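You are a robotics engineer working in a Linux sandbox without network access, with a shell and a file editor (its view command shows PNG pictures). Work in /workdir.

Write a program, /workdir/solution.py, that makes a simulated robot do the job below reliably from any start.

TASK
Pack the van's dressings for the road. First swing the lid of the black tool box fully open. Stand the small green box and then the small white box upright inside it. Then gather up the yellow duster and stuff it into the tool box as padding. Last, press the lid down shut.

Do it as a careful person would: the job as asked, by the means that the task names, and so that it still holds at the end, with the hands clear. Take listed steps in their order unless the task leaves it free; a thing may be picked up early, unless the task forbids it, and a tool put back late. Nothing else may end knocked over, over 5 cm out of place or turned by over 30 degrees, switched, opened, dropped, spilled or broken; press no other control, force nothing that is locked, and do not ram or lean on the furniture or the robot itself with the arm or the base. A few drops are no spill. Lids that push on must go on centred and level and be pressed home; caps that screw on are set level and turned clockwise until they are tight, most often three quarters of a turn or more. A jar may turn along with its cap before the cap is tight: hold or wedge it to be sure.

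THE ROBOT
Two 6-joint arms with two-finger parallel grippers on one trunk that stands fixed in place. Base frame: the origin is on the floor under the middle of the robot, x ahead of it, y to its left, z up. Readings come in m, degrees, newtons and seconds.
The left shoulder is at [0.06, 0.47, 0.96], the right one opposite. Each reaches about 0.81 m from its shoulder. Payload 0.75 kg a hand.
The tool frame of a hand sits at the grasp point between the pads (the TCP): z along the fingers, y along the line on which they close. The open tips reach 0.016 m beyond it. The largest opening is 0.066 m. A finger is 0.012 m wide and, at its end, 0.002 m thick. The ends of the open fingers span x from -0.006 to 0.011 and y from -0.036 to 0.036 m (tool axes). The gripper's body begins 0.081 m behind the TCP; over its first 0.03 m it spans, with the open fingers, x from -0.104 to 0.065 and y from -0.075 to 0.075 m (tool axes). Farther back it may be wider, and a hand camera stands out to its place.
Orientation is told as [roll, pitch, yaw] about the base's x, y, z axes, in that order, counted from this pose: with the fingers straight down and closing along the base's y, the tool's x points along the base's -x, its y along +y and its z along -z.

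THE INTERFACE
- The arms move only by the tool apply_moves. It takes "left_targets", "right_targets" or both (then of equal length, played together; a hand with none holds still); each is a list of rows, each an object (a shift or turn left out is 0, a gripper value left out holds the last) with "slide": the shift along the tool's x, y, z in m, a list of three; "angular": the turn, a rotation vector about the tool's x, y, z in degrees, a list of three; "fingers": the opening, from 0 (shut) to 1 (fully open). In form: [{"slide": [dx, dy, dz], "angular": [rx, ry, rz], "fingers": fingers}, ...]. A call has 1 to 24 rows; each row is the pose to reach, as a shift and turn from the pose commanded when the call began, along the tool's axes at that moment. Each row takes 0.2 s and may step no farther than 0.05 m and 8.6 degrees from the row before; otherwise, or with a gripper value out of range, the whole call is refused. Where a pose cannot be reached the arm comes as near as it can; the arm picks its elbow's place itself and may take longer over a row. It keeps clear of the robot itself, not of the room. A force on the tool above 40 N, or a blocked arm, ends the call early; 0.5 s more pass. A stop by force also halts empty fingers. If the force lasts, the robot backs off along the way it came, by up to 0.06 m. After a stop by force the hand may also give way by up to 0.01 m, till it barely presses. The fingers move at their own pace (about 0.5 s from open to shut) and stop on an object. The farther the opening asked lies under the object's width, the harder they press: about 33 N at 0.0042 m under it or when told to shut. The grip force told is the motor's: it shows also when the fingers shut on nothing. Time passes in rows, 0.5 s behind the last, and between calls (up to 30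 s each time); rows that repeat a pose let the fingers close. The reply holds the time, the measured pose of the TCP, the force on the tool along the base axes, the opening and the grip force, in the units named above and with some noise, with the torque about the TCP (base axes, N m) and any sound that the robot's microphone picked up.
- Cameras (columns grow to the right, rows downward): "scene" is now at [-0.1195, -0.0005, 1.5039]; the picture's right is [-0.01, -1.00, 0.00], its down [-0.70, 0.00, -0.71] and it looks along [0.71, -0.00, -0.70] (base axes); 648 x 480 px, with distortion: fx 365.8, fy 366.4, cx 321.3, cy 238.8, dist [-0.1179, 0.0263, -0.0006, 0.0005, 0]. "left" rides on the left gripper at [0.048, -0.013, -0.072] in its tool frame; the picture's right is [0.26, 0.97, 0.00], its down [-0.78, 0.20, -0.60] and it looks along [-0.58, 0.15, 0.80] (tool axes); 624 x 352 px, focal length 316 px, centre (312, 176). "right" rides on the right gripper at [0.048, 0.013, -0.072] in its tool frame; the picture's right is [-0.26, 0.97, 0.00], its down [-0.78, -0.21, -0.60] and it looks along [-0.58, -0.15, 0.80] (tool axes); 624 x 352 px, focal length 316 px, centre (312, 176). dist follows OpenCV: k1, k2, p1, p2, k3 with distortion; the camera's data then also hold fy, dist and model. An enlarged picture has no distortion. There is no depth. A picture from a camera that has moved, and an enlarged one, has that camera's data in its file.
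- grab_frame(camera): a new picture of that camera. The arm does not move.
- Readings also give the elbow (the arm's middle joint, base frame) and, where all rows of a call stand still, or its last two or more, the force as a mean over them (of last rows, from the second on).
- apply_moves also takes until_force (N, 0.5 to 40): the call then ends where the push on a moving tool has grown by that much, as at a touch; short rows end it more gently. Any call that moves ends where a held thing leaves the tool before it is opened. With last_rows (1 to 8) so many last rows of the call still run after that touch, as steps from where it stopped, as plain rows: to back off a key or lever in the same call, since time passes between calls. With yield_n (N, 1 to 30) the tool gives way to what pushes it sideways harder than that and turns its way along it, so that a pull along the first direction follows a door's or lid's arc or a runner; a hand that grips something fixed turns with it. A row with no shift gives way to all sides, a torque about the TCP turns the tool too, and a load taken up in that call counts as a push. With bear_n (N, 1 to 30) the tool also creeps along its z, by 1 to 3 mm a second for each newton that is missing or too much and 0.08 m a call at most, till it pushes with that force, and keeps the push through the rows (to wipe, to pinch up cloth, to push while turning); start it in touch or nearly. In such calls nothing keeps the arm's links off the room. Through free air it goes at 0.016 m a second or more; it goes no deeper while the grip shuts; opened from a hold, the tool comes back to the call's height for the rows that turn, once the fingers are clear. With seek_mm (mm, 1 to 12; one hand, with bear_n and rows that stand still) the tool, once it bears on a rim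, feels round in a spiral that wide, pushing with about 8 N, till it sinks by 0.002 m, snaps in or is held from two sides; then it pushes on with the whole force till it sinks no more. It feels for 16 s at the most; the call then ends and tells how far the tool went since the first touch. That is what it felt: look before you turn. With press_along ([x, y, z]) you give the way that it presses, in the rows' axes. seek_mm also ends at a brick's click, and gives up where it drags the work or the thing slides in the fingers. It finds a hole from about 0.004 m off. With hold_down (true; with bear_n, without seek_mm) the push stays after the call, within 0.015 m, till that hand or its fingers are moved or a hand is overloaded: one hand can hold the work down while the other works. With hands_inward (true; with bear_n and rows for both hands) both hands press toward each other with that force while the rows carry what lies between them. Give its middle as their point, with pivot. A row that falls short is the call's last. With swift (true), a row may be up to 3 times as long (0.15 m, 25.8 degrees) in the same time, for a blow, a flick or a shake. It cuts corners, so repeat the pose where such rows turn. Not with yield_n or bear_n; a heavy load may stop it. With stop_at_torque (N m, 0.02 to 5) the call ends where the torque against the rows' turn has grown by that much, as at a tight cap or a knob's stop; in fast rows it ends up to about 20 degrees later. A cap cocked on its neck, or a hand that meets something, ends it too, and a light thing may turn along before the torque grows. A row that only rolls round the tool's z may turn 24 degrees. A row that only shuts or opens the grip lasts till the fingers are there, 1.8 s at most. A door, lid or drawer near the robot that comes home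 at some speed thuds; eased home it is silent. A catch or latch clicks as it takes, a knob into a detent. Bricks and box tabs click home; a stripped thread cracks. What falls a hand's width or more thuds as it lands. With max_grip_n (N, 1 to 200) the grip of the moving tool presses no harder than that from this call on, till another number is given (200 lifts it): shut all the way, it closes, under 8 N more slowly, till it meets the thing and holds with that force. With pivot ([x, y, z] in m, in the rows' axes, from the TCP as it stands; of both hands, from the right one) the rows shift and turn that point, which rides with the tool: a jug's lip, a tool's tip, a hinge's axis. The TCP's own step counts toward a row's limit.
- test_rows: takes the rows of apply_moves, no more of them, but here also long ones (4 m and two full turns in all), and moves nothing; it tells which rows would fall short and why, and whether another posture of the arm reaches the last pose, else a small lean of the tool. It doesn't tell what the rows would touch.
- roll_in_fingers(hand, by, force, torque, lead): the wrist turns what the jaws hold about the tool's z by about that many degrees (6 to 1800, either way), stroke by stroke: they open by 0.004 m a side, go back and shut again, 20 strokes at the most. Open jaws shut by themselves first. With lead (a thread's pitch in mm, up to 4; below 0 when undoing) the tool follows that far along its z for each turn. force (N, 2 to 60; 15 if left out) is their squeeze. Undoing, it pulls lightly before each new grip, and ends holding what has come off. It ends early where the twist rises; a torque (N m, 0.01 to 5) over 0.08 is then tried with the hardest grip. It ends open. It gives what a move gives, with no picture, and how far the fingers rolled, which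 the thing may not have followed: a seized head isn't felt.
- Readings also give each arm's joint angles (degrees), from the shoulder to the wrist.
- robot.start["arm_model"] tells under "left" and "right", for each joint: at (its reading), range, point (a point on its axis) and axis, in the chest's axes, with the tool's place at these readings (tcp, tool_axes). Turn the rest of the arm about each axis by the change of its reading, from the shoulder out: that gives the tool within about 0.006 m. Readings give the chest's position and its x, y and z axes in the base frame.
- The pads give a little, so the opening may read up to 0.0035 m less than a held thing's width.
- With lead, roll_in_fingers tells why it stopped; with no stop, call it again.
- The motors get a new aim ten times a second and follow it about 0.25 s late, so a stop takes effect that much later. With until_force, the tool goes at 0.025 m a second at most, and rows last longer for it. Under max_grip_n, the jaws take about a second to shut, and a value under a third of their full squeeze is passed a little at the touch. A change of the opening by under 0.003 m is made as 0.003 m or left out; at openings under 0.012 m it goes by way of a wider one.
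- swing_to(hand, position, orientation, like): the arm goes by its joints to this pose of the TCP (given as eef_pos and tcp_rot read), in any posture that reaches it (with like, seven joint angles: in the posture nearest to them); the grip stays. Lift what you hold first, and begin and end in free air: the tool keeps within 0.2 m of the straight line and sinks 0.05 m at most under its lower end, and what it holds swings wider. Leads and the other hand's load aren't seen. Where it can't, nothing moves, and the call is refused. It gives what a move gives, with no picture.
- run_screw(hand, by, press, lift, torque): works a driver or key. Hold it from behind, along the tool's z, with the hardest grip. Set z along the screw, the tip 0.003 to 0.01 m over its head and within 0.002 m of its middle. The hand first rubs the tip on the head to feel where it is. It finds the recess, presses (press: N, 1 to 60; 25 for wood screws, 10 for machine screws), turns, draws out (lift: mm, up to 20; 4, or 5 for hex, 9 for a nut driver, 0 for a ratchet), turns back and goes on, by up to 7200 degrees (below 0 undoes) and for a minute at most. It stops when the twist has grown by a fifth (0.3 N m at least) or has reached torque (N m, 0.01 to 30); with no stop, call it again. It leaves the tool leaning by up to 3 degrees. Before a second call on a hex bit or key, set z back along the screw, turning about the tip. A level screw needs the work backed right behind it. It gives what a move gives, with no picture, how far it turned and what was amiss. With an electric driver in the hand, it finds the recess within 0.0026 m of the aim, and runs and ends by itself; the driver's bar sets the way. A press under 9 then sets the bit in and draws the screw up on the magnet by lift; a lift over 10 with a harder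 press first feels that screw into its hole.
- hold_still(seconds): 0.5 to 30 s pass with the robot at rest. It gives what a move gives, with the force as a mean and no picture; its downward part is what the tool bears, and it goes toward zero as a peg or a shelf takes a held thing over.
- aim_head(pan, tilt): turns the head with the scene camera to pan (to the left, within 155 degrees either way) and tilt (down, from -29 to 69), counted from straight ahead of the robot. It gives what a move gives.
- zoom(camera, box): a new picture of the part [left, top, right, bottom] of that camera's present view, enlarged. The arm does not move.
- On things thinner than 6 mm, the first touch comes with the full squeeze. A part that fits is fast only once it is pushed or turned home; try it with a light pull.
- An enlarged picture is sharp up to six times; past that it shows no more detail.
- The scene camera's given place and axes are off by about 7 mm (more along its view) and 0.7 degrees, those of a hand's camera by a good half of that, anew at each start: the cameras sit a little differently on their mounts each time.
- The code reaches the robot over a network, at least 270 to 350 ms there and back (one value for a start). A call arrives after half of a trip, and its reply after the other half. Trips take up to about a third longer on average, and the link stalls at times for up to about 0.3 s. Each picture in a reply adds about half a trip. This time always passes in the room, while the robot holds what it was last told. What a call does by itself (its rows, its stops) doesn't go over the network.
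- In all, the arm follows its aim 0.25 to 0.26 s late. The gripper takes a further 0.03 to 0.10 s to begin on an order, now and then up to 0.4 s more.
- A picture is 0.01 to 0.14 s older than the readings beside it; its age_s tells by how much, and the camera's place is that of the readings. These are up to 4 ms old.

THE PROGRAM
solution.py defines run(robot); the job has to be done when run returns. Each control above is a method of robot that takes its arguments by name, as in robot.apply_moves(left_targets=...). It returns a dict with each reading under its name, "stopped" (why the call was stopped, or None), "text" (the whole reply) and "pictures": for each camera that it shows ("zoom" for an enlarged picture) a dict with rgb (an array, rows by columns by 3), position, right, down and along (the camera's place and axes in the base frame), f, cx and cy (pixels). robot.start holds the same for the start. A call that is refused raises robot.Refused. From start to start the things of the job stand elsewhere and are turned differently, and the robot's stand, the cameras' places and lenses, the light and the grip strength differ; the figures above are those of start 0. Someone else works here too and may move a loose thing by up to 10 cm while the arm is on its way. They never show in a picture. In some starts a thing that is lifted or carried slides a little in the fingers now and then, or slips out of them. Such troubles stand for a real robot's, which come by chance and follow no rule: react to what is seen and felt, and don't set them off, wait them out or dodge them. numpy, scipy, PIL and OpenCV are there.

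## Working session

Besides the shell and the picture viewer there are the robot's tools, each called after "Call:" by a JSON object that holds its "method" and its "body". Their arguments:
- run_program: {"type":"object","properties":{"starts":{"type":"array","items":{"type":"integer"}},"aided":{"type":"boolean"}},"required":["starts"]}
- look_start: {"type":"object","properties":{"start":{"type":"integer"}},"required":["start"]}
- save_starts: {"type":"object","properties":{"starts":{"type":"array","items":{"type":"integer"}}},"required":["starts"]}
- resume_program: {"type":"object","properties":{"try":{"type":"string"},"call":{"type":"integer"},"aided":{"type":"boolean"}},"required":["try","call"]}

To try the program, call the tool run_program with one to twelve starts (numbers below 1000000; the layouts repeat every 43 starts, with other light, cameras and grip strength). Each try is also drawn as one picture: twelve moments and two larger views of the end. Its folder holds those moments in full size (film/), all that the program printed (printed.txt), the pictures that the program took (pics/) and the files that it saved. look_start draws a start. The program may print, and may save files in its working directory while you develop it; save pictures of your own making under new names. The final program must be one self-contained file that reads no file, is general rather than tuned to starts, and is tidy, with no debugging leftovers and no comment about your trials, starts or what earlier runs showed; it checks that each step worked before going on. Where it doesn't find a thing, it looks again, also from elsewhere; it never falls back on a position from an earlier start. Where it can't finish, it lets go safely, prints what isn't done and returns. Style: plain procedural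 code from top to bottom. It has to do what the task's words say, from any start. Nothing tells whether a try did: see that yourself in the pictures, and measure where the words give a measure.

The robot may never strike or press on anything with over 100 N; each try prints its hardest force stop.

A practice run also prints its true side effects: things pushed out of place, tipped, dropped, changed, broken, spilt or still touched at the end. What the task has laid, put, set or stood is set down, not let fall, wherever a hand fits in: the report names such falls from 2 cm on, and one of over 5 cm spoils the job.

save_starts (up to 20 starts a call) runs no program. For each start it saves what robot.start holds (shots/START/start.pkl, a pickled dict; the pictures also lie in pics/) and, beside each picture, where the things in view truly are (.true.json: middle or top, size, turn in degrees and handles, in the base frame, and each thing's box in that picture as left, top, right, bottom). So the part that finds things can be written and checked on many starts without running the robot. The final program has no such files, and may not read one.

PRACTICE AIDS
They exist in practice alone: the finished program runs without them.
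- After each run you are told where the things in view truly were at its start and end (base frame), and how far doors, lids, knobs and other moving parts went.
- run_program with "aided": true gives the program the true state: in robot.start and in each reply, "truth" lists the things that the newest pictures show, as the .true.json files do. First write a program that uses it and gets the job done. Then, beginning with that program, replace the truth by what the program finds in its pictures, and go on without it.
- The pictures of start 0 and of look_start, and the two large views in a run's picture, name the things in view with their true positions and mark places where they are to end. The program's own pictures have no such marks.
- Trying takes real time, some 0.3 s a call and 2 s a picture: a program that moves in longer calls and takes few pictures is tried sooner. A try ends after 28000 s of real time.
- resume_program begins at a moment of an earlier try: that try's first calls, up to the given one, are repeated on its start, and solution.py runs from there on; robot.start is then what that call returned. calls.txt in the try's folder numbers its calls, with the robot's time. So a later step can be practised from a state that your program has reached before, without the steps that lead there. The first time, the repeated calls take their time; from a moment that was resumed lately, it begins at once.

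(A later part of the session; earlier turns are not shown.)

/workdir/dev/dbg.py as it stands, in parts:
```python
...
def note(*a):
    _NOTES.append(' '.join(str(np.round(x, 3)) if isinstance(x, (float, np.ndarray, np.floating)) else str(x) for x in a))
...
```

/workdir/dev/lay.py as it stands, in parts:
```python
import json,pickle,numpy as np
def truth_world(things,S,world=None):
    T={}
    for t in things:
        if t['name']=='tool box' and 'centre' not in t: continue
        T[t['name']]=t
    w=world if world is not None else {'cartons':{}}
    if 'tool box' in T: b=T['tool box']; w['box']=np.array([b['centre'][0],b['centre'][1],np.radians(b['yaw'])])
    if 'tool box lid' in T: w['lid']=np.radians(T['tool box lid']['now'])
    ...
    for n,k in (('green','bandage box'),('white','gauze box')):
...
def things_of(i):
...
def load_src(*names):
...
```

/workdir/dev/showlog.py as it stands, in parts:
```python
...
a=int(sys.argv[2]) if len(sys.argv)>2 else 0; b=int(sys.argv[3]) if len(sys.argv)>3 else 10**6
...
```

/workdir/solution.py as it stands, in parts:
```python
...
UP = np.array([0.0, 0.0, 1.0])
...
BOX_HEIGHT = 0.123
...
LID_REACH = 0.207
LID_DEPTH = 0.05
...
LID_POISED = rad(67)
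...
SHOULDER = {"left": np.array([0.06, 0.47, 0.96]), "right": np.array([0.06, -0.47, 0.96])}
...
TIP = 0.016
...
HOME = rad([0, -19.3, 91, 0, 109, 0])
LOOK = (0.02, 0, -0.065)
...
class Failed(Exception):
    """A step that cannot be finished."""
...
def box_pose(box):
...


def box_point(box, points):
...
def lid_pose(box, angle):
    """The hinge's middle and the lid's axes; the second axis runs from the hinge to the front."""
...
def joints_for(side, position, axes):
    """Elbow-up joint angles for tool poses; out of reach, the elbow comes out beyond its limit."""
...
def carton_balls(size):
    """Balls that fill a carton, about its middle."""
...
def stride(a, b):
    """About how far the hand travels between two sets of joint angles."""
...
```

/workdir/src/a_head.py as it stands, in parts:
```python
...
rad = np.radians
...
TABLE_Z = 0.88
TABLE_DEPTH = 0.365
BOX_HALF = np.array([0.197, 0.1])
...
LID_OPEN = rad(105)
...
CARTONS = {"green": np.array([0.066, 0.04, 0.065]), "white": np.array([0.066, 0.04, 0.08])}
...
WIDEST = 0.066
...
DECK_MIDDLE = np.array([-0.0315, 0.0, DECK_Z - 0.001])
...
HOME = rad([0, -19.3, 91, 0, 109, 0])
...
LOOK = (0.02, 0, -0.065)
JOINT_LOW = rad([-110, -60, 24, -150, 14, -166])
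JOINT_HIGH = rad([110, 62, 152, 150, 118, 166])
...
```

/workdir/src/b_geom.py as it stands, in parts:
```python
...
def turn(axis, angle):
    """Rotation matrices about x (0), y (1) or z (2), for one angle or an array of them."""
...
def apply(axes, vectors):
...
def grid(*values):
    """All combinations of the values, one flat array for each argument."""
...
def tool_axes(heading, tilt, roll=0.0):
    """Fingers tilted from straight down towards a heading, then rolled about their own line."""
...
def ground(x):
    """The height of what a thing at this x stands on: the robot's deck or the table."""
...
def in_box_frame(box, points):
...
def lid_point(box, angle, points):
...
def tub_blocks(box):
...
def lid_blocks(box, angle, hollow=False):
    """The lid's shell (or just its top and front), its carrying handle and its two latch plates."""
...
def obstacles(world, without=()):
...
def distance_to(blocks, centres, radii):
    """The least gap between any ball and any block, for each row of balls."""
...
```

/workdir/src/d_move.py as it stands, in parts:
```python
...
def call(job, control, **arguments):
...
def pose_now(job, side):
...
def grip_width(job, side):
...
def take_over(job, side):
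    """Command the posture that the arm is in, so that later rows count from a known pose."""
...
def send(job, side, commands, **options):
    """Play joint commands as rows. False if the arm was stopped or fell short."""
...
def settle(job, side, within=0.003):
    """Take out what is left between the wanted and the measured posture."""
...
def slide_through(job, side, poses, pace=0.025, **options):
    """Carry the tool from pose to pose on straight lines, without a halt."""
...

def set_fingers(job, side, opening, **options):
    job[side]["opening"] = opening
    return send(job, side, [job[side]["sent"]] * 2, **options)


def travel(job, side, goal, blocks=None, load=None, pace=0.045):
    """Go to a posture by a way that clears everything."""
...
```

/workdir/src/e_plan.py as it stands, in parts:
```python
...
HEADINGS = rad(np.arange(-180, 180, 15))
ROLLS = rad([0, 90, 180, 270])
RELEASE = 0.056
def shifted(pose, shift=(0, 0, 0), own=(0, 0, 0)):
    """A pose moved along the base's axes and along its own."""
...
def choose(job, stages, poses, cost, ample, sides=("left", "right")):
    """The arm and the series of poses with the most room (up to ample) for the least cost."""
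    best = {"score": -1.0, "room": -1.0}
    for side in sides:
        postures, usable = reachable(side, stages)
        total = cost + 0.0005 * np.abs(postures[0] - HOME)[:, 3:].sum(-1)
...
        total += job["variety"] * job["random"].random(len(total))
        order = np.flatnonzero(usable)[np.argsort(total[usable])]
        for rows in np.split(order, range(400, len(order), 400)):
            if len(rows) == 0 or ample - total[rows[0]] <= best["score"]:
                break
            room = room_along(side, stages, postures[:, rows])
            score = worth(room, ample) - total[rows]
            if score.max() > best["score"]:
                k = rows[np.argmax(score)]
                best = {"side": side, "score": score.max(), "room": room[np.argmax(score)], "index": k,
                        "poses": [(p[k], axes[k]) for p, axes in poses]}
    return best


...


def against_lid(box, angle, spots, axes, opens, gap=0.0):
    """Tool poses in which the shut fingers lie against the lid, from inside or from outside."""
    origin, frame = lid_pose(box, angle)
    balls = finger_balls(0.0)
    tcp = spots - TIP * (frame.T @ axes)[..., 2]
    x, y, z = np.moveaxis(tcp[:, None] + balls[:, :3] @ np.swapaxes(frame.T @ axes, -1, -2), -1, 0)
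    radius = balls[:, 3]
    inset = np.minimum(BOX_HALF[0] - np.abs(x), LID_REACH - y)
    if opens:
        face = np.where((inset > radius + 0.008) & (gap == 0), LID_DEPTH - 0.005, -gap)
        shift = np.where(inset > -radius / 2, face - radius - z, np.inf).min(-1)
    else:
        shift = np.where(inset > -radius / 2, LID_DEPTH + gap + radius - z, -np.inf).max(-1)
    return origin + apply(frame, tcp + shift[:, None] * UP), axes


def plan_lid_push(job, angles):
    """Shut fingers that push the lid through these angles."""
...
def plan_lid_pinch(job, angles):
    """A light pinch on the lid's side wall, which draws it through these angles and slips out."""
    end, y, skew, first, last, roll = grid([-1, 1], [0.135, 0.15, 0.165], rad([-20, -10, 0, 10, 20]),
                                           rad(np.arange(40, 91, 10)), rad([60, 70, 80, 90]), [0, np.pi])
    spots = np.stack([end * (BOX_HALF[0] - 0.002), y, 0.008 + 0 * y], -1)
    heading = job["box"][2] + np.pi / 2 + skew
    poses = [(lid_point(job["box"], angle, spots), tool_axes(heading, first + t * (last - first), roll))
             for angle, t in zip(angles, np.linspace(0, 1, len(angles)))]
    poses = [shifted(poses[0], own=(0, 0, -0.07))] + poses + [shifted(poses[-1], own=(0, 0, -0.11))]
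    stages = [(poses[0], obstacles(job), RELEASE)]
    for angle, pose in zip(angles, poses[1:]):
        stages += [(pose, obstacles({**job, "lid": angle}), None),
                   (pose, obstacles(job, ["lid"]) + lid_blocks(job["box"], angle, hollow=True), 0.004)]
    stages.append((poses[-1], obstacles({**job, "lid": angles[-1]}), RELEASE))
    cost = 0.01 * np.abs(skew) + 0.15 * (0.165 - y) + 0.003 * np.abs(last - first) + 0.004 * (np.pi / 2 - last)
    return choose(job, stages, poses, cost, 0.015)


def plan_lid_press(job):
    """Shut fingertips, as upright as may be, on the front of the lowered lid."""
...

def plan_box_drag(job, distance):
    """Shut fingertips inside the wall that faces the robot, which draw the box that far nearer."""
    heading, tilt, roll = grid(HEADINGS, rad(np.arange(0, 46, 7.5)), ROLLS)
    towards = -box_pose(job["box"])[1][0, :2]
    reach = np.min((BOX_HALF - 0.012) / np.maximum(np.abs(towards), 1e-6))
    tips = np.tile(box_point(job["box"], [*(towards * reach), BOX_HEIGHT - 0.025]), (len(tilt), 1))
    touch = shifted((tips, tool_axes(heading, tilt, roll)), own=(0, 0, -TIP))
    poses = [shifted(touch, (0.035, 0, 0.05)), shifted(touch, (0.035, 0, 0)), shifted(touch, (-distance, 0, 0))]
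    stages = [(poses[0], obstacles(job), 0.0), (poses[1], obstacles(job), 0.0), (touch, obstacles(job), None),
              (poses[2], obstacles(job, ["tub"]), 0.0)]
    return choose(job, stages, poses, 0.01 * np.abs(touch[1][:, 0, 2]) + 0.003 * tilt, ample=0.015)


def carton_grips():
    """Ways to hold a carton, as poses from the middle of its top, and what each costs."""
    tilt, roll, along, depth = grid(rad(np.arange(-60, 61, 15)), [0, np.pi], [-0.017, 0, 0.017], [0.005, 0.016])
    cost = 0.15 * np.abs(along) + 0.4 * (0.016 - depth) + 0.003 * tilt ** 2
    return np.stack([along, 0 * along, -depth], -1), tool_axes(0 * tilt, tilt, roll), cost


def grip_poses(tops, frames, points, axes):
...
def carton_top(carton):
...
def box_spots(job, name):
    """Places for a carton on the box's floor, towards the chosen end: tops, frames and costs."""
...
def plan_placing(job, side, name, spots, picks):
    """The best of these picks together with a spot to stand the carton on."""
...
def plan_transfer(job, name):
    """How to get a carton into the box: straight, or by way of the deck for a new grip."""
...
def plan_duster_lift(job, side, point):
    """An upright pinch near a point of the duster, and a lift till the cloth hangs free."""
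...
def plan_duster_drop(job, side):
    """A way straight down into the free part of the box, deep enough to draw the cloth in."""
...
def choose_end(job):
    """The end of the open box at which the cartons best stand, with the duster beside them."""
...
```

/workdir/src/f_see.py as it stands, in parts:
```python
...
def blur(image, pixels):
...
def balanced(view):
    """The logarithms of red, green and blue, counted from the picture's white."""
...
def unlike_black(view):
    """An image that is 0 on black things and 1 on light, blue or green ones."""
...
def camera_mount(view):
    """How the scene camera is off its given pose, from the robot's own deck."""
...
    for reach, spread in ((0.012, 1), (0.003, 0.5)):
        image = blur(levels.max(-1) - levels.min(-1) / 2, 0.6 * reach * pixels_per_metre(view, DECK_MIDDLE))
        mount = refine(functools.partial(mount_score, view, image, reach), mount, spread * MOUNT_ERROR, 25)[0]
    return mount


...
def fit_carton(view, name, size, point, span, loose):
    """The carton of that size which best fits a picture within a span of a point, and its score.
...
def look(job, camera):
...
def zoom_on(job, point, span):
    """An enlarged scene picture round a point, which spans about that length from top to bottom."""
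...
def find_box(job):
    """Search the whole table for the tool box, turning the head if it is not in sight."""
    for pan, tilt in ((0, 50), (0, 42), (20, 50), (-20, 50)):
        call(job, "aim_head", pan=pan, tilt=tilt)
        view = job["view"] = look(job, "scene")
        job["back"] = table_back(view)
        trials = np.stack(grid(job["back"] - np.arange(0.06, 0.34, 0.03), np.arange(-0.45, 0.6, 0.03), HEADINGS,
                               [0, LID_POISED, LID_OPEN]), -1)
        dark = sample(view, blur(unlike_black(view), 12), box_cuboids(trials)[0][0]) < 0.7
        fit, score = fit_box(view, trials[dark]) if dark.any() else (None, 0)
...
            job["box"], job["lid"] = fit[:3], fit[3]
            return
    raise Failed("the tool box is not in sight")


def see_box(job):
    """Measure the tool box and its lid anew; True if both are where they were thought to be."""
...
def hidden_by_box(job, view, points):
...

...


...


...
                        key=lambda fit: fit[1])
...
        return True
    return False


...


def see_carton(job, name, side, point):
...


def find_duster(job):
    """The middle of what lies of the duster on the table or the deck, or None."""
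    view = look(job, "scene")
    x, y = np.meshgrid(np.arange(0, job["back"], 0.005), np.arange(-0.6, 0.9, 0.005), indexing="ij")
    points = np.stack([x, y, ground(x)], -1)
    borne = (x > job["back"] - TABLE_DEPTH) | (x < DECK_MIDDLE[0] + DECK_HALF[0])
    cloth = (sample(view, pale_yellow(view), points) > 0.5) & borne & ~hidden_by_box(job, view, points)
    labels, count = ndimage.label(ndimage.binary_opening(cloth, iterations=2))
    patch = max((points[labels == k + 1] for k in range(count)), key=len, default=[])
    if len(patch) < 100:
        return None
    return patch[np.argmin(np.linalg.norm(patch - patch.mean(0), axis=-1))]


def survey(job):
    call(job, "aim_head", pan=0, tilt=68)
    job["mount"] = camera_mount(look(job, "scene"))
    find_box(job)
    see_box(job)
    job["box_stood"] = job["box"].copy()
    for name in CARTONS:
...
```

```bash
cd /workdir; python3 - <<'E'
p='src/f_see.py'; s=open(p).read()
s=s.replace('''    mount = np.zeros(6)
    for reach, spread in ((0.012, 1), (0.003, 0.5)):
        image = blur(unlike_black(view), 0.6''','''    mount, levels = np.zeros(6), balanced(view)
    for reach, spread in ((0.012, 1), (0.003, 0.5)):
        image = blur(levels.max(-1) - levels.min(-1) / 2, 0.6''')
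i=s.index('def table_places(job):'); j=s.index('def find_duster(job):')
s=s[:i]+'''def wide_places(job):
    """Points round which a few enlarged scene pictures cover the table and the deck."""
    return ([np.array([job["back"] - TABLE_DEPTH / 2, y, TABLE_Z + 0.04]) for y in (-0.3, 0.1, 0.5)]
            + [DECK_MIDDLE + (0.1, y, 0.04) for y in (-0.18, 0.18)])


def close_places(job):
    """Points all over the table for a hand's camera, first those that the tool box hides most."""
    x, y = grid(job["back"] - np.array([0.09, 0.27]), np.arange(-0.5, 0.7, 0.16))
    points = np.stack([x, y, 0 * x + TABLE_Z + 0.04], -1)
    around = points[:, None] + np.stack(grid(*[np.linspace(-0.08, 0.08, 5)] * 2, [0]), -1)
    outside = np.any(np.abs(in_box_frame(job["box"], around)[..., :2]) > BOX_HALF, -1)
    hidden = hidden_by_box(job, job["view"], around.reshape(1, -1, 3)).reshape(outside.shape)
    return list(points[np.argsort(-(hidden * (0.2 + outside)).sum(-1), kind="stable")])


def measure_carton(job, name, view, point, by_hand):
    """Note where a picture shows the carton, standing or lying flat. False if it is not plain to see."""
    sizes = (CARTONS[name], CARTONS[name][[0, 2, 1]])
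    carton, score = max((fit_carton(view, name, size, point, 0.15 if by_hand else 0.24, by_hand) for size in sizes),
                        key=lambda fit: fit[1])
    if score > (0.62 if by_hand else 0.7):
        if name in job["cartons"] and carton["axes"][:, 0] @ job["cartons"][name]["axes"][:, 0] < 0:
            carton["axes"] = carton["axes"] @ turn(2, np.pi)
        job["cartons"][name] = carton
        return True
    return False


def spot_carton(job, name, point):
    return measure_carton(job, name, zoom_on(job, point, 0.36), point, by_hand=False)


def see_carton(job, name, side, point):
    return measure_carton(job, name, look(job, side), point, by_hand=True)


'''+s[j:]
s=s.replace('''    for name in CARTONS:
        spot_carton(job, name)''','''    for name in CARTONS:
        spot_carton(job, name, wide_places(job)[0])''')
s=s.replace('if score > 0.2:\n            job["box"]','if score > 0.15:\n            job["box"]')
open(p,'w').write(s)

p='src/a_head.py'; s=open(p).read()
s=s.replace('LOOK = (0.02, 0, -0.065)\n','EYE = np.array([0.048, 0.0, -0.072])\nSIGHT = np.array([-0.4, 0.0, 0.917])\nLOOK = (0.02, 0, -0.065)\n')
open(p,'w').write(s)

p='src/e_plan.py'; s=open(p).read()
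s=s.replace('''        total += job["variety"]''','''        total += 0.03 * np.maximum(rad(35) - postures[..., 4].min(0), 0)
        total += job["variety"]''')
s=s.replace('''def against_lid(''','''def plan_look(job, point):
    """A pose from which a hand's camera looks steeply down on a point, past the tool box."""
    distance, heading, tilt, roll = grid([0.18, 0.23, 0.28], HEADINGS, rad(np.arange(0, 76, 15)), ROLLS)
    axes = tool_axes(heading, tilt, roll)
    sight = apply(axes, SIGHT)
    pose = (point - distance[:, None] * sight - apply(axes, EYE), axes)
    ray = point - np.linspace(0.03, 0.18, 8)[:, None] * sight[:, None]
    gap = distance_to(tub_blocks(job["box"]) + lid_blocks(job["box"], job["lid"]), ray, 0)
    cost = 0.02 * np.abs(np.arccos(-sight[:, 2]) - rad(20)) + 0.5 * np.maximum(0.04 - gap, 0) + 0.05 * distance
    return choose(job, [(pose, obstacles(job), WIDEST)], [pose], cost, 0.03)


def against_lid(''')
open(p,'w').write(s)
E
cat dev/f3.py dev/f2.py dev/exp3.py; sed -n 1,60p runs/013_start30/printed.txt | head -20
```

```text
from lay import *
import time,sys
S=load_src('a','b','c','e'); globals().update({k:v for k,v in S.__dict__.items() if k[0]!='_'})
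def t(p):
    z=p[1][:,2]; return 't%2d'%np.degrees(np.arccos(-z[2]))
for i in [int(a) for a in sys.argv[1:]] or range(43):
    w=truth_world(things_of(i),S); w['variety']=0; w['random']=np.random.default_rng(0); t0=time.time()
    if i in (11,30): w['box'][0]-=.04
    w['lid']=LID_OPEN
    w['end']=choose_end(w); t1=time.time()
    line='%2d %4d e%2d'%(i,np.degrees(w['box'][2]),w['end'])
    for name in ('green','white'):
        line+=' |'
        for k in range(3):
            p=plan_transfer(w,name); w['cartons'][name]=p['carton']
            line+=' %s pk%2d pl%2d %s'%(p['side'][0],p['pick']['room']*1000,p['room']*1000,t(p['poses'][0]))
            if p['carton']['centre'][2]>TABLE_Z: break
        line+=' x%4d'%(in_box_frame(w['box'],p['carton']['centre'])[0]*1000*w['end'])
    p=plan_duster_lift(w,w['duster'])[0]; line+=' | lift %2d'%(p['room']*1000)
    for side in SHOULDER:
        p=plan_duster_drop(w,side); c=in_box_frame(w['box'],p['poses'][-1][0])*1000
        line+=' %s %3d(%2d) x%4d z%3d %s'%(side[0],p['score']*1000,p['room']*1000,c[0]*w['end'],c[2],t(p['poses'][-1]))
    print(line,'%.0f %.0f'%(t1-t0,time.time()-t1),flush=True)
from lay import *
import time,sys
S=load_src('a','b','c','e'); globals().update({k:v for k,v in S.__dict__.items() if k[0]!='_'})
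def d(p):
    if 'side' not in p: return '     none    '
    z=p['poses'][1][1][:,2]
    return '%s%3d t%2d h%4d'%(p['side'][0],max(-99,p['room']*1000),np.degrees(np.arccos(-z[2])),np.degrees(np.arctan2(z[1],z[0])))
for i in (7,11,12,16,18,19,20,23,28,29,30,32,37,38,42):
    w=truth_world(things_of(i),S); w['variety']=0; w['random']=np.random.default_rng(0); t0=time.time()
    if i in (11,30): w['box'][0]-=.04
    w['lid']=LID_OPEN; w['cartons']={}
    p=plan_lid_pinch(w,rad([105,86,68])); y=(p['poses'][1][0]-lid_pose(w['box'],LID_OPEN)[0])@lid_pose(w['box'],LID_OPEN)[1][:,1]
    w['lid']=rad(70); c=plan_lid_push(w,rad([70,64,58,52]))
    print('%2d %4d'%(i,np.degrees(w['box'][2])),'| pinch',d(p),'y %.3f'%y,'last t%d'%np.degrees(np.arccos(-p['poses'][-1][1][2,2])),'| push',d(c),flush=True)

def run(robot):
    job = {"robot": robot, "reply": robot.start, "left": {"opening": WIDEST}, "right": {"opening": WIDEST},
           "cartons": {}, "clicked": False, "variety": 0.0, "random": np.random.default_rng(0)}
    try:
        for side in SHOULDER: take_over(job, side)
        survey(job)
        open_lid(job)
        zoom_on(job, [job['back'] - .2, -.3, .9], 85)
        park(job, 'left')
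        for k, name in enumerate(CARTONS):
            job['end'] = 1
            picks = sorted(rate_picks(job, 'right', name), key=lambda p: -p['score'])
            pick = picks[int(job['box'][0] * 1000 + k) % 12]
            if approach(job, {**pick, 'poses': [shifted(pick_pose(job['cartons'][name], pick), own=LOOK)]}, WIDEST):
                call(job, 'grab_frame', camera='right')
        shut_lid(job)
    except Failed as failure:
        print("Not done:", failure)
```

```bash
cd /workdir/dev; cat > f4.py <<'E'
from lay import *
S=load_src('a','b'); globals().update({k:v for k,v in S.__dict__.items() if k[0]!='_'})
for i in range(43):
    w=truth_world(things_of(i),S)
    P=[(s*.197,.207,.05) for s in(-1,1)]+[(s*.07,.117,.083) for s in(-1,1)]
    c=lid_point(w['box'],LID_OPEN,np.array(P)); k=np.argmax(c[:,0]); o=c[k,0]-w['back']-.015
    if o>-.04:
        A=np.arange(80,105.1,.1); a=[x for x in A if lid_point(w['box'],rad(x),np.array(P))[:,0].max()<w['back']+.015]
        print(i,'yaw %.0f'%np.degrees(w['box'][2]),'overlap %.0f'%(o*1e3),k,c[k].round(3),'stop %.1f'%a[-1],'back',w['back'])
E
python3 f4.py; python3 showlog.py ../runs/013_start30 | grep -E "lid[0-9]|box\[" | cut -c1-170 | head -40
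```

```text
6 yaw -177 overlap -21 1 [ 0.599 -0.157  1.191] stop 105.0 back 0.605
11 yaw -93 overlap 37 3 [0.607 0.124 1.096] stop 85.5 back 0.5549999999999999
16 yaw -89 overlap -8 2 [0.662 0.006 1.096] stop 105.0 back 0.655
18 yaw -91 overlap -38 3 [0.582 0.152 1.096] stop 105.0 back 0.605
20 yaw -83 overlap -10 0 [ 0.61  -0.045  1.191] stop 105.0 back 0.605
22 yaw 179 overlap -28 1 [ 0.642 -0.168  1.191] stop 105.0 back 0.655
23 yaw -90 overlap -26 2 [0.694 0.05  1.096] stop 105.0 back 0.7050000000000001
26 yaw 0 overlap -35 0 [0.635 0.229 1.191] stop 105.0 back 0.655
30 yaw -94 overlap 36 1 [0.606 0.215 1.191] stop 85.9 back 0.5549999999999999
32 yaw -95 overlap -25 1 [0.645 0.224 1.191] stop 105.0 back 0.655
33 yaw -9 overlap 3 0 [0.723 0.251 1.191] stop 99.0 back 0.7050000000000001
36 yaw -179 overlap -4 1 [ 0.566 -0.258  1.191] stop 105.0 back 0.5549999999999999
37 yaw -103 overlap -12 1 [0.658 0.209 1.191] stop 105.0 back 0.655
38 yaw -96 overlap -31 1 [0.639 0.279 1.191] stop 105.0 back 0.655
41 yaw -179 overlap -11 1 [ 0.659 -0.187  1.191] stop 105.0 back 0.655
42 yaw -90 overlap 5 2 [0.625 0.    1.096] stop 101.6 back 0.605
1 sw l 0.9 [300 469 1157] e [0 0 0] F [6 2 7] g65.9/0 lid68.0 G[247 -248 912]-14/0 W[317 -344 920]-27/0 box[385 33 941]-94/0
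13 ap r 24.5 [483 -91 1186] e [0 0 0] F [-12 -18 -4] g0.0/24 lid91.0 box[384 33 942]-94/0
22 ap l 49.9 [292 35 992] e [35 1 -2] F [16 -21 6] g0.0/25 lid95.6 box[375 34 942]-93/0
23 ap l 52.1 [263 35 996] e [7 2 2] F [13 -18 8] g0.0/25 lid104.9 box[348 36 942]-92/0
43 ap r 102.2 [493 -163 1146] e [0 2 -1] F [-7 -4 0] g5.1/3 box[347 35 942]-92/0
44 ap r 105.6 [396 -164 1152] e [0 -3 6] F [7 10 5] g4.6/6 lid75.9 box[338 36 942]-95/0
45 ap r 106.9 [393 -164 1151] e [-2 -2 5] F [1 -4 13] g4.9/8 lid74.6
46 ap r 108.2 [394 -164 1151] e [-1 -2 5] F [-4 -4 14] g4.9/8 lid75.1
47 ap r 109.5 [396 -163 1148] e [0 -2 3] F [-2 -3 15] g4.9/7 lid75.4
48 ap r 111.6 [396 -164 1147] e [0 -2 2] F [-2 -4 -2] g35.6/0 lid105.0 box[338 35 941]-95/0 right hand out of reach, approached as far as the arm can: row 1 (row 1: the a
59 ap r 145.4 [474 -172 1147] e [1 1 0] F [-6 -8 0] g5.1/7 box[338 34 942]-95/0
60 ap r 150.0 [367 -164 1151] e [-3 0 7] F [4 5 7] g4.9/7 lid71.2 box[330 36 942]-98/0
61 ap r 151.3 [368 -164 1150] e [-2 -1 7] F [-2 0 11] g4.9/7 lid71.5
62 ap r 152.6 [372 -165 1150] e [1 -1 7] F [-6 -10 7] g4.9/8 lid72.8
63 ap r 153.8 [370 -164 1145] e [0 0 2] F [-1 4 15] g5.1/8 lid72.0
64 ap r 156.1 [370 -165 1144] e [0 -1 1] F [0 -4 -2] g35.9/0 lid105.0 box[330 35 941]-97/0
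73 ap r 187.3 [458 -176 1146] e [1 1 -1] F [-2 -1 1] g4.9/7 box[330 35 942]-97/0
74 ap r 191.1 [347 -165 1148] e [-4 0 7] F [2 9 8] g4.9/7 lid67.7 box[324 36 942]-100/0
75 ap r 192.4 [349 -165 1149] e [-1 0 7] F [-6 -11 3] g4.9/7 lid68.6
76 ap r 193.7 [350 -165 1148] e [-1 0 6] F [-5 -10 7] g5.1/8 lid68.7
77 ap r 194.9 [351 -165 1140] e [0 -1 -1] F [-3 2 14] g4.9/7 lid68.3
86 ap r 223.4 [328 -152 1188] e [-1 -2 -2] F [13 7 10] g0.0/9 lid2.2
91 ap l 237.9 [260 46 1080] e [0 -1 -1] F [11 -24 14] g0.0/26 lid1.7
```

```bash
cd /workdir; cp -r src src_old1; python3 - <<'E'
p='src/e_plan.py'; s=open(p).read()
i=s.index('def plan_box_drag'); j=s.index('def carton_grips')
s=s[:i]+'''def plan_box_shift(job, distance):
    """Shut fingertips at the wall that faces the robot, which slide the box that far along x."""
    heading, tilt, roll = grid(HEADINGS, rad(np.arange(0, 76, 7.5)), ROLLS)
    way, towards = np.sign(distance), -box_pose(job["box"])[1][0, :2]
    reach = np.min((BOX_HALF - 0.004 + 0.008 * way) / np.maximum(np.abs(towards), 1e-6))
    tips = np.tile(box_point(job["box"], [*(towards * reach), BOX_HEIGHT - 0.025]), (len(tilt), 1))
    touch = shifted((tips, tool_axes(heading, tilt, roll)), own=(0, 0, -TIP))
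    poses = [shifted(touch, shift) for shift in ((-0.035 * way, 0, 0.05), (-0.035 * way, 0, 0), (distance, 0, 0))]
    moved = {**job, "box": job["box"] + (distance, 0, 0)}
    stages = [(poses[0], obstacles(job), 0.0), (poses[1], obstacles(job), 0.0), (poses[2], obstacles(moved), None),
              (shifted(poses[2], (-0.015 * way, 0, 0)), obstacles(moved), 0.0)]
    return choose(job, stages, poses, 0.01 * np.abs(touch[1][:, 0, 2]) + 0.003 * tilt, ample=0.012)


'''+s[j:]
s=s.replace('''    poses = [(lid_point(job["box"], angle, spots), tool_axes(heading, first + t * (last - first), roll))
             for angle, t in zip(angles, np.linspace(0, 1, len(angles)))]
''','''    poses = [(lid_point(job["box"], angle, spots), tool_axes(heading, first + t * (last - first), roll))
             for angle, t in zip(angles, np.linspace(0, 1, len(angles)))]
''')
open(p,'w').write(s)

p='src/d_move.py'; s=open(p).read()
s=s.replace('''def set_fingers(''','''def feel_to(job, side, pose, force):
    """Move straight to a pose until something stands in the way; how far short the tool stays."""
    short = np.inf
    while True:
        arrived = slide_through(job, side, [pose], 0.005, until_force=force)
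        before, short = short, np.linalg.norm(pose_now(job, side)[0] - pose[0])
        if arrived or short > before - 0.003:
            return short


def set_fingers(''')
open(p,'w').write(s)
E
cat > src/g_steps.py <<'E'


# ---------------------------------------------------------------- getting about

def attempts(job, count, what):
    """Count the tries at a step; later ones choose their poses with more variety."""
    for attempt in range(count):
        job["variety"] = 0.003 * attempt
        yield attempt
    raise Failed(what)


def park(job, sides=SHOULDER, lid_angles=()):
    """Send arms home, clear of the lid also at angles to which it may have swung."""
    blocks = obstacles(job) + [b for angle in lid_angles for b in lid_blocks(job["box"], angle)]
    for side in sides:
        if stride(job[side]["q"], HOME) > 0.01 and not travel(job, side, HOME, blocks):
            travel(job, side, HOME, blocks)


def approach(job, plan, opening, **options):
    """Bring the plan's arm to its first pose, with the other arm out of the way."""
    if plan["room"] < 0:
        return False
    side = plan["side"]
    park(job, SHOULDER.keys() - {side})
    if abs(opening - job[side]["opening"]) > 0.002:
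        set_fingers(job, side, opening)
    return travel(job, side, joints_for(side, *plan["poses"][0]), **options) and settle(job, side)


def shift_box(job, distance):
    plan = plan_box_shift(job, distance)
    if approach(job, plan, 0.0):
        slide_through(job, plan["side"], plan["poses"][1:], 0.008)
        back = shifted(plan["poses"][-1], (-0.035 * np.sign(distance), 0, 0))
        slide_through(job, plan["side"], [back, shifted(back, 0.05 * UP)])
        job["box"][0] += distance


# ---------------------------------------------------------------- opening the lid

def lid_overlap(job):
    """How far the fully open lid would reach into the pegboard."""
    corners = [(s * x, y, LID_DEPTH + z) for s in (-1, 1) for x, y, z in ((0.197, LID_REACH, 0), (0.07, 0.117, 0.033))]
    return lid_point(job["box"], LID_OPEN, corners)[:, 0].max() - job["back"] - 0.02


def open_lid(job):
    """Push the lid past its balance, and draw the box nearer if the pegboard holds the lid back."""
    for attempt in attempts(job, 6, "the lid is not fully open"):
        drag = min(lid_overlap(job) + 0.002, 0.04 - job["drawn"])
        if job["lid"] < rad(80) or job["lid"] < rad(94) and drag < 0.007:
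            plan = plan_lid_push(job, np.linspace(job["lid"], max(rad(86 + 3 * attempt), job["lid"] + rad(12)), 3))
            if approach(job, plan, 0.0):
                slide_through(job, plan["side"], plan["poses"][1:], 0.014)
                slide_through(job, plan["side"], plan["poses"][::-1], 0.035)
                park(job, lid_angles=[rad(87), LID_OPEN])
        elif drag >= 0.007:
            shift_box(job, -drag)
            job["drawn"] += drag
        else:
            job["lid"] = LID_OPEN
            return
        park(job)
        see_box(job)


# ---------------------------------------------------------------- the cartons

def in_box(job, point):
    return np.all(np.abs(in_box_frame(job["box"], point)[:2]) < BOX_HALF)


def peer_at(job, name, point):
    plan = plan_look(job, point)
    return approach(job, plan, WIDEST) and see_carton(job, name, plan["side"], point)


def find_carton(job, name):
    """Look for a carton where it was last seen, then everywhere: from the head, then from close by."""
    last = [job["cartons"][name]["centre"]] if name in job["cartons"] else []
    if not any(peer_at(job, name, point) for point in last if in_box(job, point)):
        park(job)
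        if not (any(spot_carton(job, name, point) for point in last + wide_places(job))
                or any(peer_at(job, name, point) for point in last + close_places(job))):
            raise Failed(f"the {name} box is not in sight")
    if job["cartons"][name]["size"][2] < CARTONS[name][2]:
        raise Failed(f"the {name} box lies flat, too wide for the fingers")


def holds_carton(job, side):
    return 0.033 < grip_width(job, side) < 0.047


def pick_pose(carton, pick):
    return grip_poses(carton_top(carton), carton["axes"], pick["point"], pick["axes"])


def take_carton(job, name, pick):
    """Look at the carton from close by, grip it and lift it a little."""
    side, planned = pick["side"], pick_pose(job["cartons"][name], pick)
    if not (approach(job, {**pick, "poses": [shifted(planned, own=LOOK)]}, pick["opening"])
            and see_carton(job, name, side, job["cartons"][name]["centre"])):
        return False
    pose = pick_pose(job["cartons"][name], pick)
    twist = Rotation.from_matrix(pose[1].T @ planned[1]).magnitude()
    if np.linalg.norm(pose[0] - planned[0]) > 0.03 or twist > rad(15):
        return False
    before = shifted(pose, own=(0, 0, -0.045))
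    if slide_through(job, side, [before]) and settle(job, side) and feel_to(job, side, pose, 8) < 0.012:
        settle(job, side)
        set_fingers(job, side, 0.0, max_grip_n=12)
        if holds_carton(job, side):
            slide_through(job, side, [shifted(pose, 0.04 * UP)])
        if holds_carton(job, side):
            return True
    set_fingers(job, side, pick["opening"])
    slide_through(job, side, [before])
    return False


def stand_carton(job, name, plan):
    """Carry the held carton to its place, set it down by feel, let go and rise."""
    side, pick, pose = plan["side"], plan["pick"], plan["poses"][-1]
    balls = carton_balls(CARTONS[name])
    balls[:, :3] = (balls[:, :3] - UP * CARTONS[name][2] / 2 - pick["point"]) @ pick["held"]
    if not (approach(job, plan, 0.0, blocks=obstacles(job, [name]), load={"balls": balls, "hangs": False}, pace=0.025)
            and holds_carton(job, side)):
        return False
    landed = feel_to(job, side, shifted(pose, -0.025 * UP), 6) < 0.06 and holds_carton(job, side)
    if landed:
        set_fingers(job, side, RELEASE)
        job["cartons"][name] = plan["carton"]
    slide_through(job, side, [shifted(pose_now(job, side), 0.03 * UP), plan["poses"][0]])
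    return landed


def pack_carton(job, name):
    for _ in attempts(job, 8, f"the {name} box does not stand in the tool box"):
        plan = plan_transfer(job, name)
        if plan["room"] >= 0 and take_carton(job, name, plan["pick"]):
            side = plan["side"]
            for _ in attempts(job, 4, f"the {name} box cannot be set down"):
                if stand_carton(job, name, plan) or not holds_carton(job, side):
                    break
                see_box(job)
                plan = plan_placing(job, side, name, plan["spots"](), [plan["pick"]])
        find_carton(job, name)
        if in_box(job, job["cartons"][name]["centre"]):
            return


# ---------------------------------------------------------------- the duster

CLOTH = {"balls": np.array([(0, 0, -0.06, 0.035), (0, 0, -0.12, 0.04), (0, 0, -0.18, 0.035)]), "hangs": True}


def holds_cloth(job, side):
    return grip_width(job, side) > 0.0008


def take_duster(job, side, point, force):
    """Press the open fingertips on the cloth, pinch up a fold and lift it till it hangs."""
    plan = plan_duster_lift(job, side, point)
    if not approach(job, plan, WIDEST):
        return False
    above, touch = plan["poses"][:2]
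    slide_through(job, side, [shifted(touch, 0.008 * UP)])
    send(job, side, [job[side]["sent"]] * 10, bear_n=force)
    job[side]["opening"] = 0.0
    send(job, side, [job[side]["sent"]] * 7, bear_n=force, max_grip_n=200)
    take_over(job, side)
    if holds_cloth(job, side):
        return slide_through(job, side, plan["poses"][2:], 0.02) and holds_cloth(job, side)
    slide_through(job, side, [above])
    return False


def lower_duster(job, plan):
    side = plan["side"]
    if not approach(job, plan, 0.0, load=CLOTH, pace=0.025) or not holds_cloth(job, side):
        return False
    call(job, "hold_still", seconds=1)
    slide_through(job, side, plan["poses"][1:], 0.012)
    set_fingers(job, side, 0.04)
    slide_through(job, side, plan["poses"][-2:0:-1], 0.015)
    return True


def pack_duster(job):
    for attempt in attempts(job, 6, "the duster is not in the tool box"):
        park(job)
        see_box(job)
        point = find_duster(job)
        if point is None:
            return
        if take_duster(job, "left", point, 16 + 4 * attempt):
            lower_duster(job, plan_duster_drop(job, "left"))
            for x in (-0.09, 0.09):
                plan = plan_look(job, box_point(job["box"], [x, 0, 0.1]))
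                if approach(job, plan, WIDEST):
                    look(job, plan["side"])


# ---------------------------------------------------------------- shutting the lid

def draw_lid(job, plan):
    """Pinch the lid's side wall, bear down a little so that the box stays, and draw the lid to its balance."""
    side, poses = plan["side"], plan["poses"]
    slide_through(job, side, poses[1:2], 0.015)
    settle(job, side)
    set_fingers(job, side, 0.0, max_grip_n=5)
    if grip_width(job, side) > 0.002:
        slide_through(job, side, [shifted(pose, -0.007 * UP) for pose in poses[1:-1]], 0.014)
        see_box(job)
        further = -lid_pose(job["box"], LID_POISED)[1][:, 2] * 0.16 * np.clip(job["lid"] - rad(64), 0, rad(12))
        slide_through(job, side, [shifted(poses[-2], further - 0.004 * UP)], 0.01)
        job["lid"] = LID_POISED
    set_fingers(job, side, 0.036)
    slide_through(job, side, poses[-1:])


def lower_lid(job):
    """Push the lid past its balance; where no finger fits behind it, draw it that far first."""
    push = plan_lid_push(job, np.linspace(job["lid"], min(rad(52), job["lid"] - rad(15)), 4))
    pinch = plan_lid_pinch(job, np.linspace(job["lid"], rad(65), 3))
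    if push["room"] > 0.015 or job["lid"] < rad(80) or push["room"] > pinch["room"]:
        if approach(job, push, 0.0):
            slide_through(job, push["side"], push["poses"][1:], 0.016)
            job["lid"] = 0.0
    elif approach(job, pinch, RELEASE):
        draw_lid(job, pinch)


def press_lid(job, force):
    plan = plan_lid_press(job)
    if not approach(job, plan, 0.0):
        return False
    side, (above, touch) = plan["side"], plan["poses"]
    slide_through(job, side, [shifted(touch, 0.004 * UP)], 0.012)
    send(job, side, [job[side]["sent"]] * 18, bear_n=force, press_along=(-touch[1][2]).tolist())
    take_over(job, side)
    slide_through(job, side, [above])
    return job["clicked"]


def shut_lid(job):
    job["clicked"], force = False, 18
    stood = job["box"][0] + job["drawn"]
    for _ in attempts(job, 8, "the lid is not pressed shut"):
        park(job)
        see_box(job)
        if job["lid"] > rad(25):
            lower_lid(job)
        elif job["drawn"] > 0:
            shift_box(job, np.clip(stood - job["box"][0], 0.01, 0.06))
            job["drawn"] = 0
        elif press_lid(job, 10 if job["clicked"] else force):
            return
        else:
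            force = 30


# ---------------------------------------------------------------- the job

def let_go(job, side):
    """Set down whatever the hand holds, right below it, and open the fingers."""
    if job[side]["opening"] == 0 and holds_cloth(job, side):
        position, axes = pose_now(job, side)
        feel_to(job, side, (np.append(position[:2], ground(position[0]) + 0.03), axes), 6)
        set_fingers(job, side, RELEASE)
        slide_through(job, side, [(position, axes)])


def run(robot):
    job = {"robot": robot, "reply": robot.start, "left": {"opening": WIDEST}, "right": {"opening": WIDEST},
           "mount": np.zeros(6), "cartons": {}, "drawn": 0.0, "clicked": False, "variety": 0.0,
           "random": np.random.default_rng(0)}
    try:
        for side in SHOULDER:
            take_over(job, side)
        survey(job)
        open_lid(job)
        for name in CARTONS:
            find_carton(job, name)
        job["end"] = choose_end(job)
        for name in CARTONS:
            pack_carton(job, name)
        pack_duster(job)
        shut_lid(job)
        park(job)
    except Failed as failure:
        print("Not done:", failure)
        for side in SHOULDER:
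            let_go(job, side)
E
python3 - <<'E'
p='/workdir/src/g_steps.py'; s=open(p).read()
s=s.replace('''                plan = plan_placing(job, side, name, plan["spots"](), [plan["pick"]])
''','''                if in_box(job, plan["carton"]["centre"]):
                    plan = {**plan, **plan_placing(job, side, name, box_spots(job, name), [plan["pick"]])}
''')
open(p,'w').write(s)
p='/workdir/src/f_see.py'; s=open(p).read()
s=s.replace('''    job["box_stood"] = job["box"].copy()\n''','')
open(p,'w').write(s)
E
cat > dev/mk.sh <<'E'
#!/bin/bash
cd /workdir; cat src/[a-g]_*.py dev/dbg.py dev/wrap.py "$@" > solution.py; python3 -m pyflakes solution.py 2>/dev/null | grep -v "redefinition\|multiple imports" | head; python3 -c "import ast;ast.parse(open('solution.py').read())"
E
cat > dev/wrap.py <<'E'
def _wrap(name):
    f = globals()[name]
    def g(job, *a, **k):
        t = time.process_time(); r = f(job, *a, **k)
        if isinstance(r, dict): note(name, *[x for x in a if isinstance(x, str)], r.get('side'), 'room', r['room'], 'pick', r.get('pick', {}).get('room'), 'cpu %.1f' % (time.process_time() - t))
        elif not (name == 'travel' and r): note(name, *[x for x in a if isinstance(x, str)], '->', r)
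        return r
    globals()[name] = g
for _n in 'plan_lid_push plan_lid_pinch plan_lid_press plan_box_shift plan_duster_lift plan_look choose_end take_carton stand_carton take_duster lower_duster press_lid travel feel_to find_duster lid_overlap'.split(): _wrap(_n)
_take = take_carton
def take_carton(job, name, pick):
    note('TAKE', name, pick['side'], 'room', pick['room']); return _take(job, name, pick)
_stand = stand_carton
def stand_carton(job, name, plan):
    note('STAND', name, 'room', plan['room'], plan['carton']['centre']); return _stand(job, name, plan)
_fitc = fit_carton
def fit_carton(view, name, size, point, span, loose):
    c, s = _fitc(view, name, size, point, span, loose)
    note('fit', name, 'flat' if size[2] < .05 else 'up', c['centre'], '%.0f' % np.degrees(np.arctan2(c['axes'][1, 0], c['axes'][0, 0])), '%.2f' % s); return c, s
_fitb = fit_box
def fit_box(view, trials):
    f, s = _fitb(view, trials); note('fitbox', f[:2], '%.1f lid %.1f  %.2f' % (*np.degrees(f[2:]), s)); return f, s
_run = run
def run(robot):
    try: _run(robot)
    finally: print(*_NOTES, sep='\n')
E
cat > dev/noduster.py <<'E'
def pack_duster(job): pass
E
dev/mk.sh dev/noduster.py; cd dev; cat > f5.py <<'E'
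from lay import *
import time,sys
S=load_src('a','b','c','e'); globals().update({k:v for k,v in S.__dict__.items() if k[0]!='_'})
def d(p):
    if 'side' not in p: return '     none    '
    z=p['poses'][-1][1][:,2]; q=np.degrees([joints_for(p['side'],*x)[4] for x in p['poses']])
    return '%s%3d t%2d h%4d q5 %3d'%(p['side'][0],max(-99,p['room']*1000),np.degrees(np.arccos(-z[2])),np.degrees(np.arctan2(z[1],z[0])),q.min())
for i in (7,11,12,16,18,19,20,23,28,29,30,32,37,38,42):
    w=truth_world(things_of(i),S); w['variety']=0; w['random']=np.random.default_rng(0); t0=time.time()
    e=''
    if i in (11,30):
        w['lid']=rad(91); e+=d(plan_box_shift(w,-.034)); w['box'][0]-=.034; w['lid']=0; e+=' | '+d(plan_box_shift(w,.04))
    w['lid']=LID_OPEN; w['cartons']={}
    p=plan_lid_pinch(w,rad([105,85,65])); c=plan_lid_push(w,rad([105,87,70,52]))
    print('%2d %4d'%(i,np.degrees(w['box'][2])),'| pinch',d(p),'| push',d(c),'| look',d(plan_look(w,box_point(w['box'],[.12,0,.04]))),e,flush=True)
E
python3 f5.py
```

```text
 7  -90 | pinch l 18 t90 h   0 q5  49 | push r-17 t105 h  59 q5  62 | look r 34 t 0 h   0 q5  87 
11  -93 | pinch r 18 t90 h  -3 q5  60 | push r-34 t105 h  59 q5  50 | look r 33 t 0 h   0 q5  93 l 12 t14 h-180 q5  94 | l 12 t22 h   0 q5  72
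12  -90 | pinch r 18 t90 h   0 q5  50 | push l-17 t105 h -59 q5  64 | look r 34 t 0 h   0 q5  99 
16  -89 | pinch r 17 t90 h   1 q5  45 | push l-32 t105 h -59 q5  64 | look l 32 t45 h -90 q5  56 
18  -91 | pinch r 18 t90 h  -1 q5  57 | push r-20 t105 h  59 q5  48 | look r 34 t 0 h   0 q5  99 
19  -90 | pinch r 18 t90 h   0 q5  56 | push l-17 t105 h -59 q5  64 | look r 34 t 0 h   0 q5  93 
20  -83 | pinch l 18 t90 h   6 q5  44 | push l-18 t105 h -59 q5  75 | look l 32 t14 h -90 q5  80 
23  -90 | pinch r 18 t90 h   0 q5  46 | push l-30 t105 h -45 q5  52 | look l 33 t45 h -90 q5  60 
28  -90 | pinch r 18 t90 h   0 q5  58 | push l-17 t105 h -59 q5  71 | look l 39 t 0 h   0 q5 103 
29  -90 | pinch r 18 t90 h   0 q5  45 | push l-17 t105 h -59 q5  61 | look l 33 t45 h -90 q5  57 
30  -94 | pinch r 18 t90 h  -4 q5  59 | push r-33 t105 h  59 q5  53 | look r 32 t 0 h   0 q5  89 l 11 t22 h-150 q5  86 | r 12 t22 h   0 q5  85
32  -95 | pinch r 18 t90 h  -5 q5  54 | push r-17 t105 h  59 q5  53 | look r 32 t 0 h   0 q5  98 
37 -103 | pinch r 18 t90 h -13 q5  67 | push r 13 t105 h  59 q5  53 | look r 35 t 0 h   0 q5  99 
38  -96 | pinch r 18 t90 h  -6 q5  60 | push r -7 t90 h  59 q5  30 | look l 31 t14 h-105 q5  88 
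42  -90 | pinch r 11 t90 h   0 q5  53 | push l-49 t105 h -59 q5  65 | look r 34 t 0 h   0 q5 103 
```

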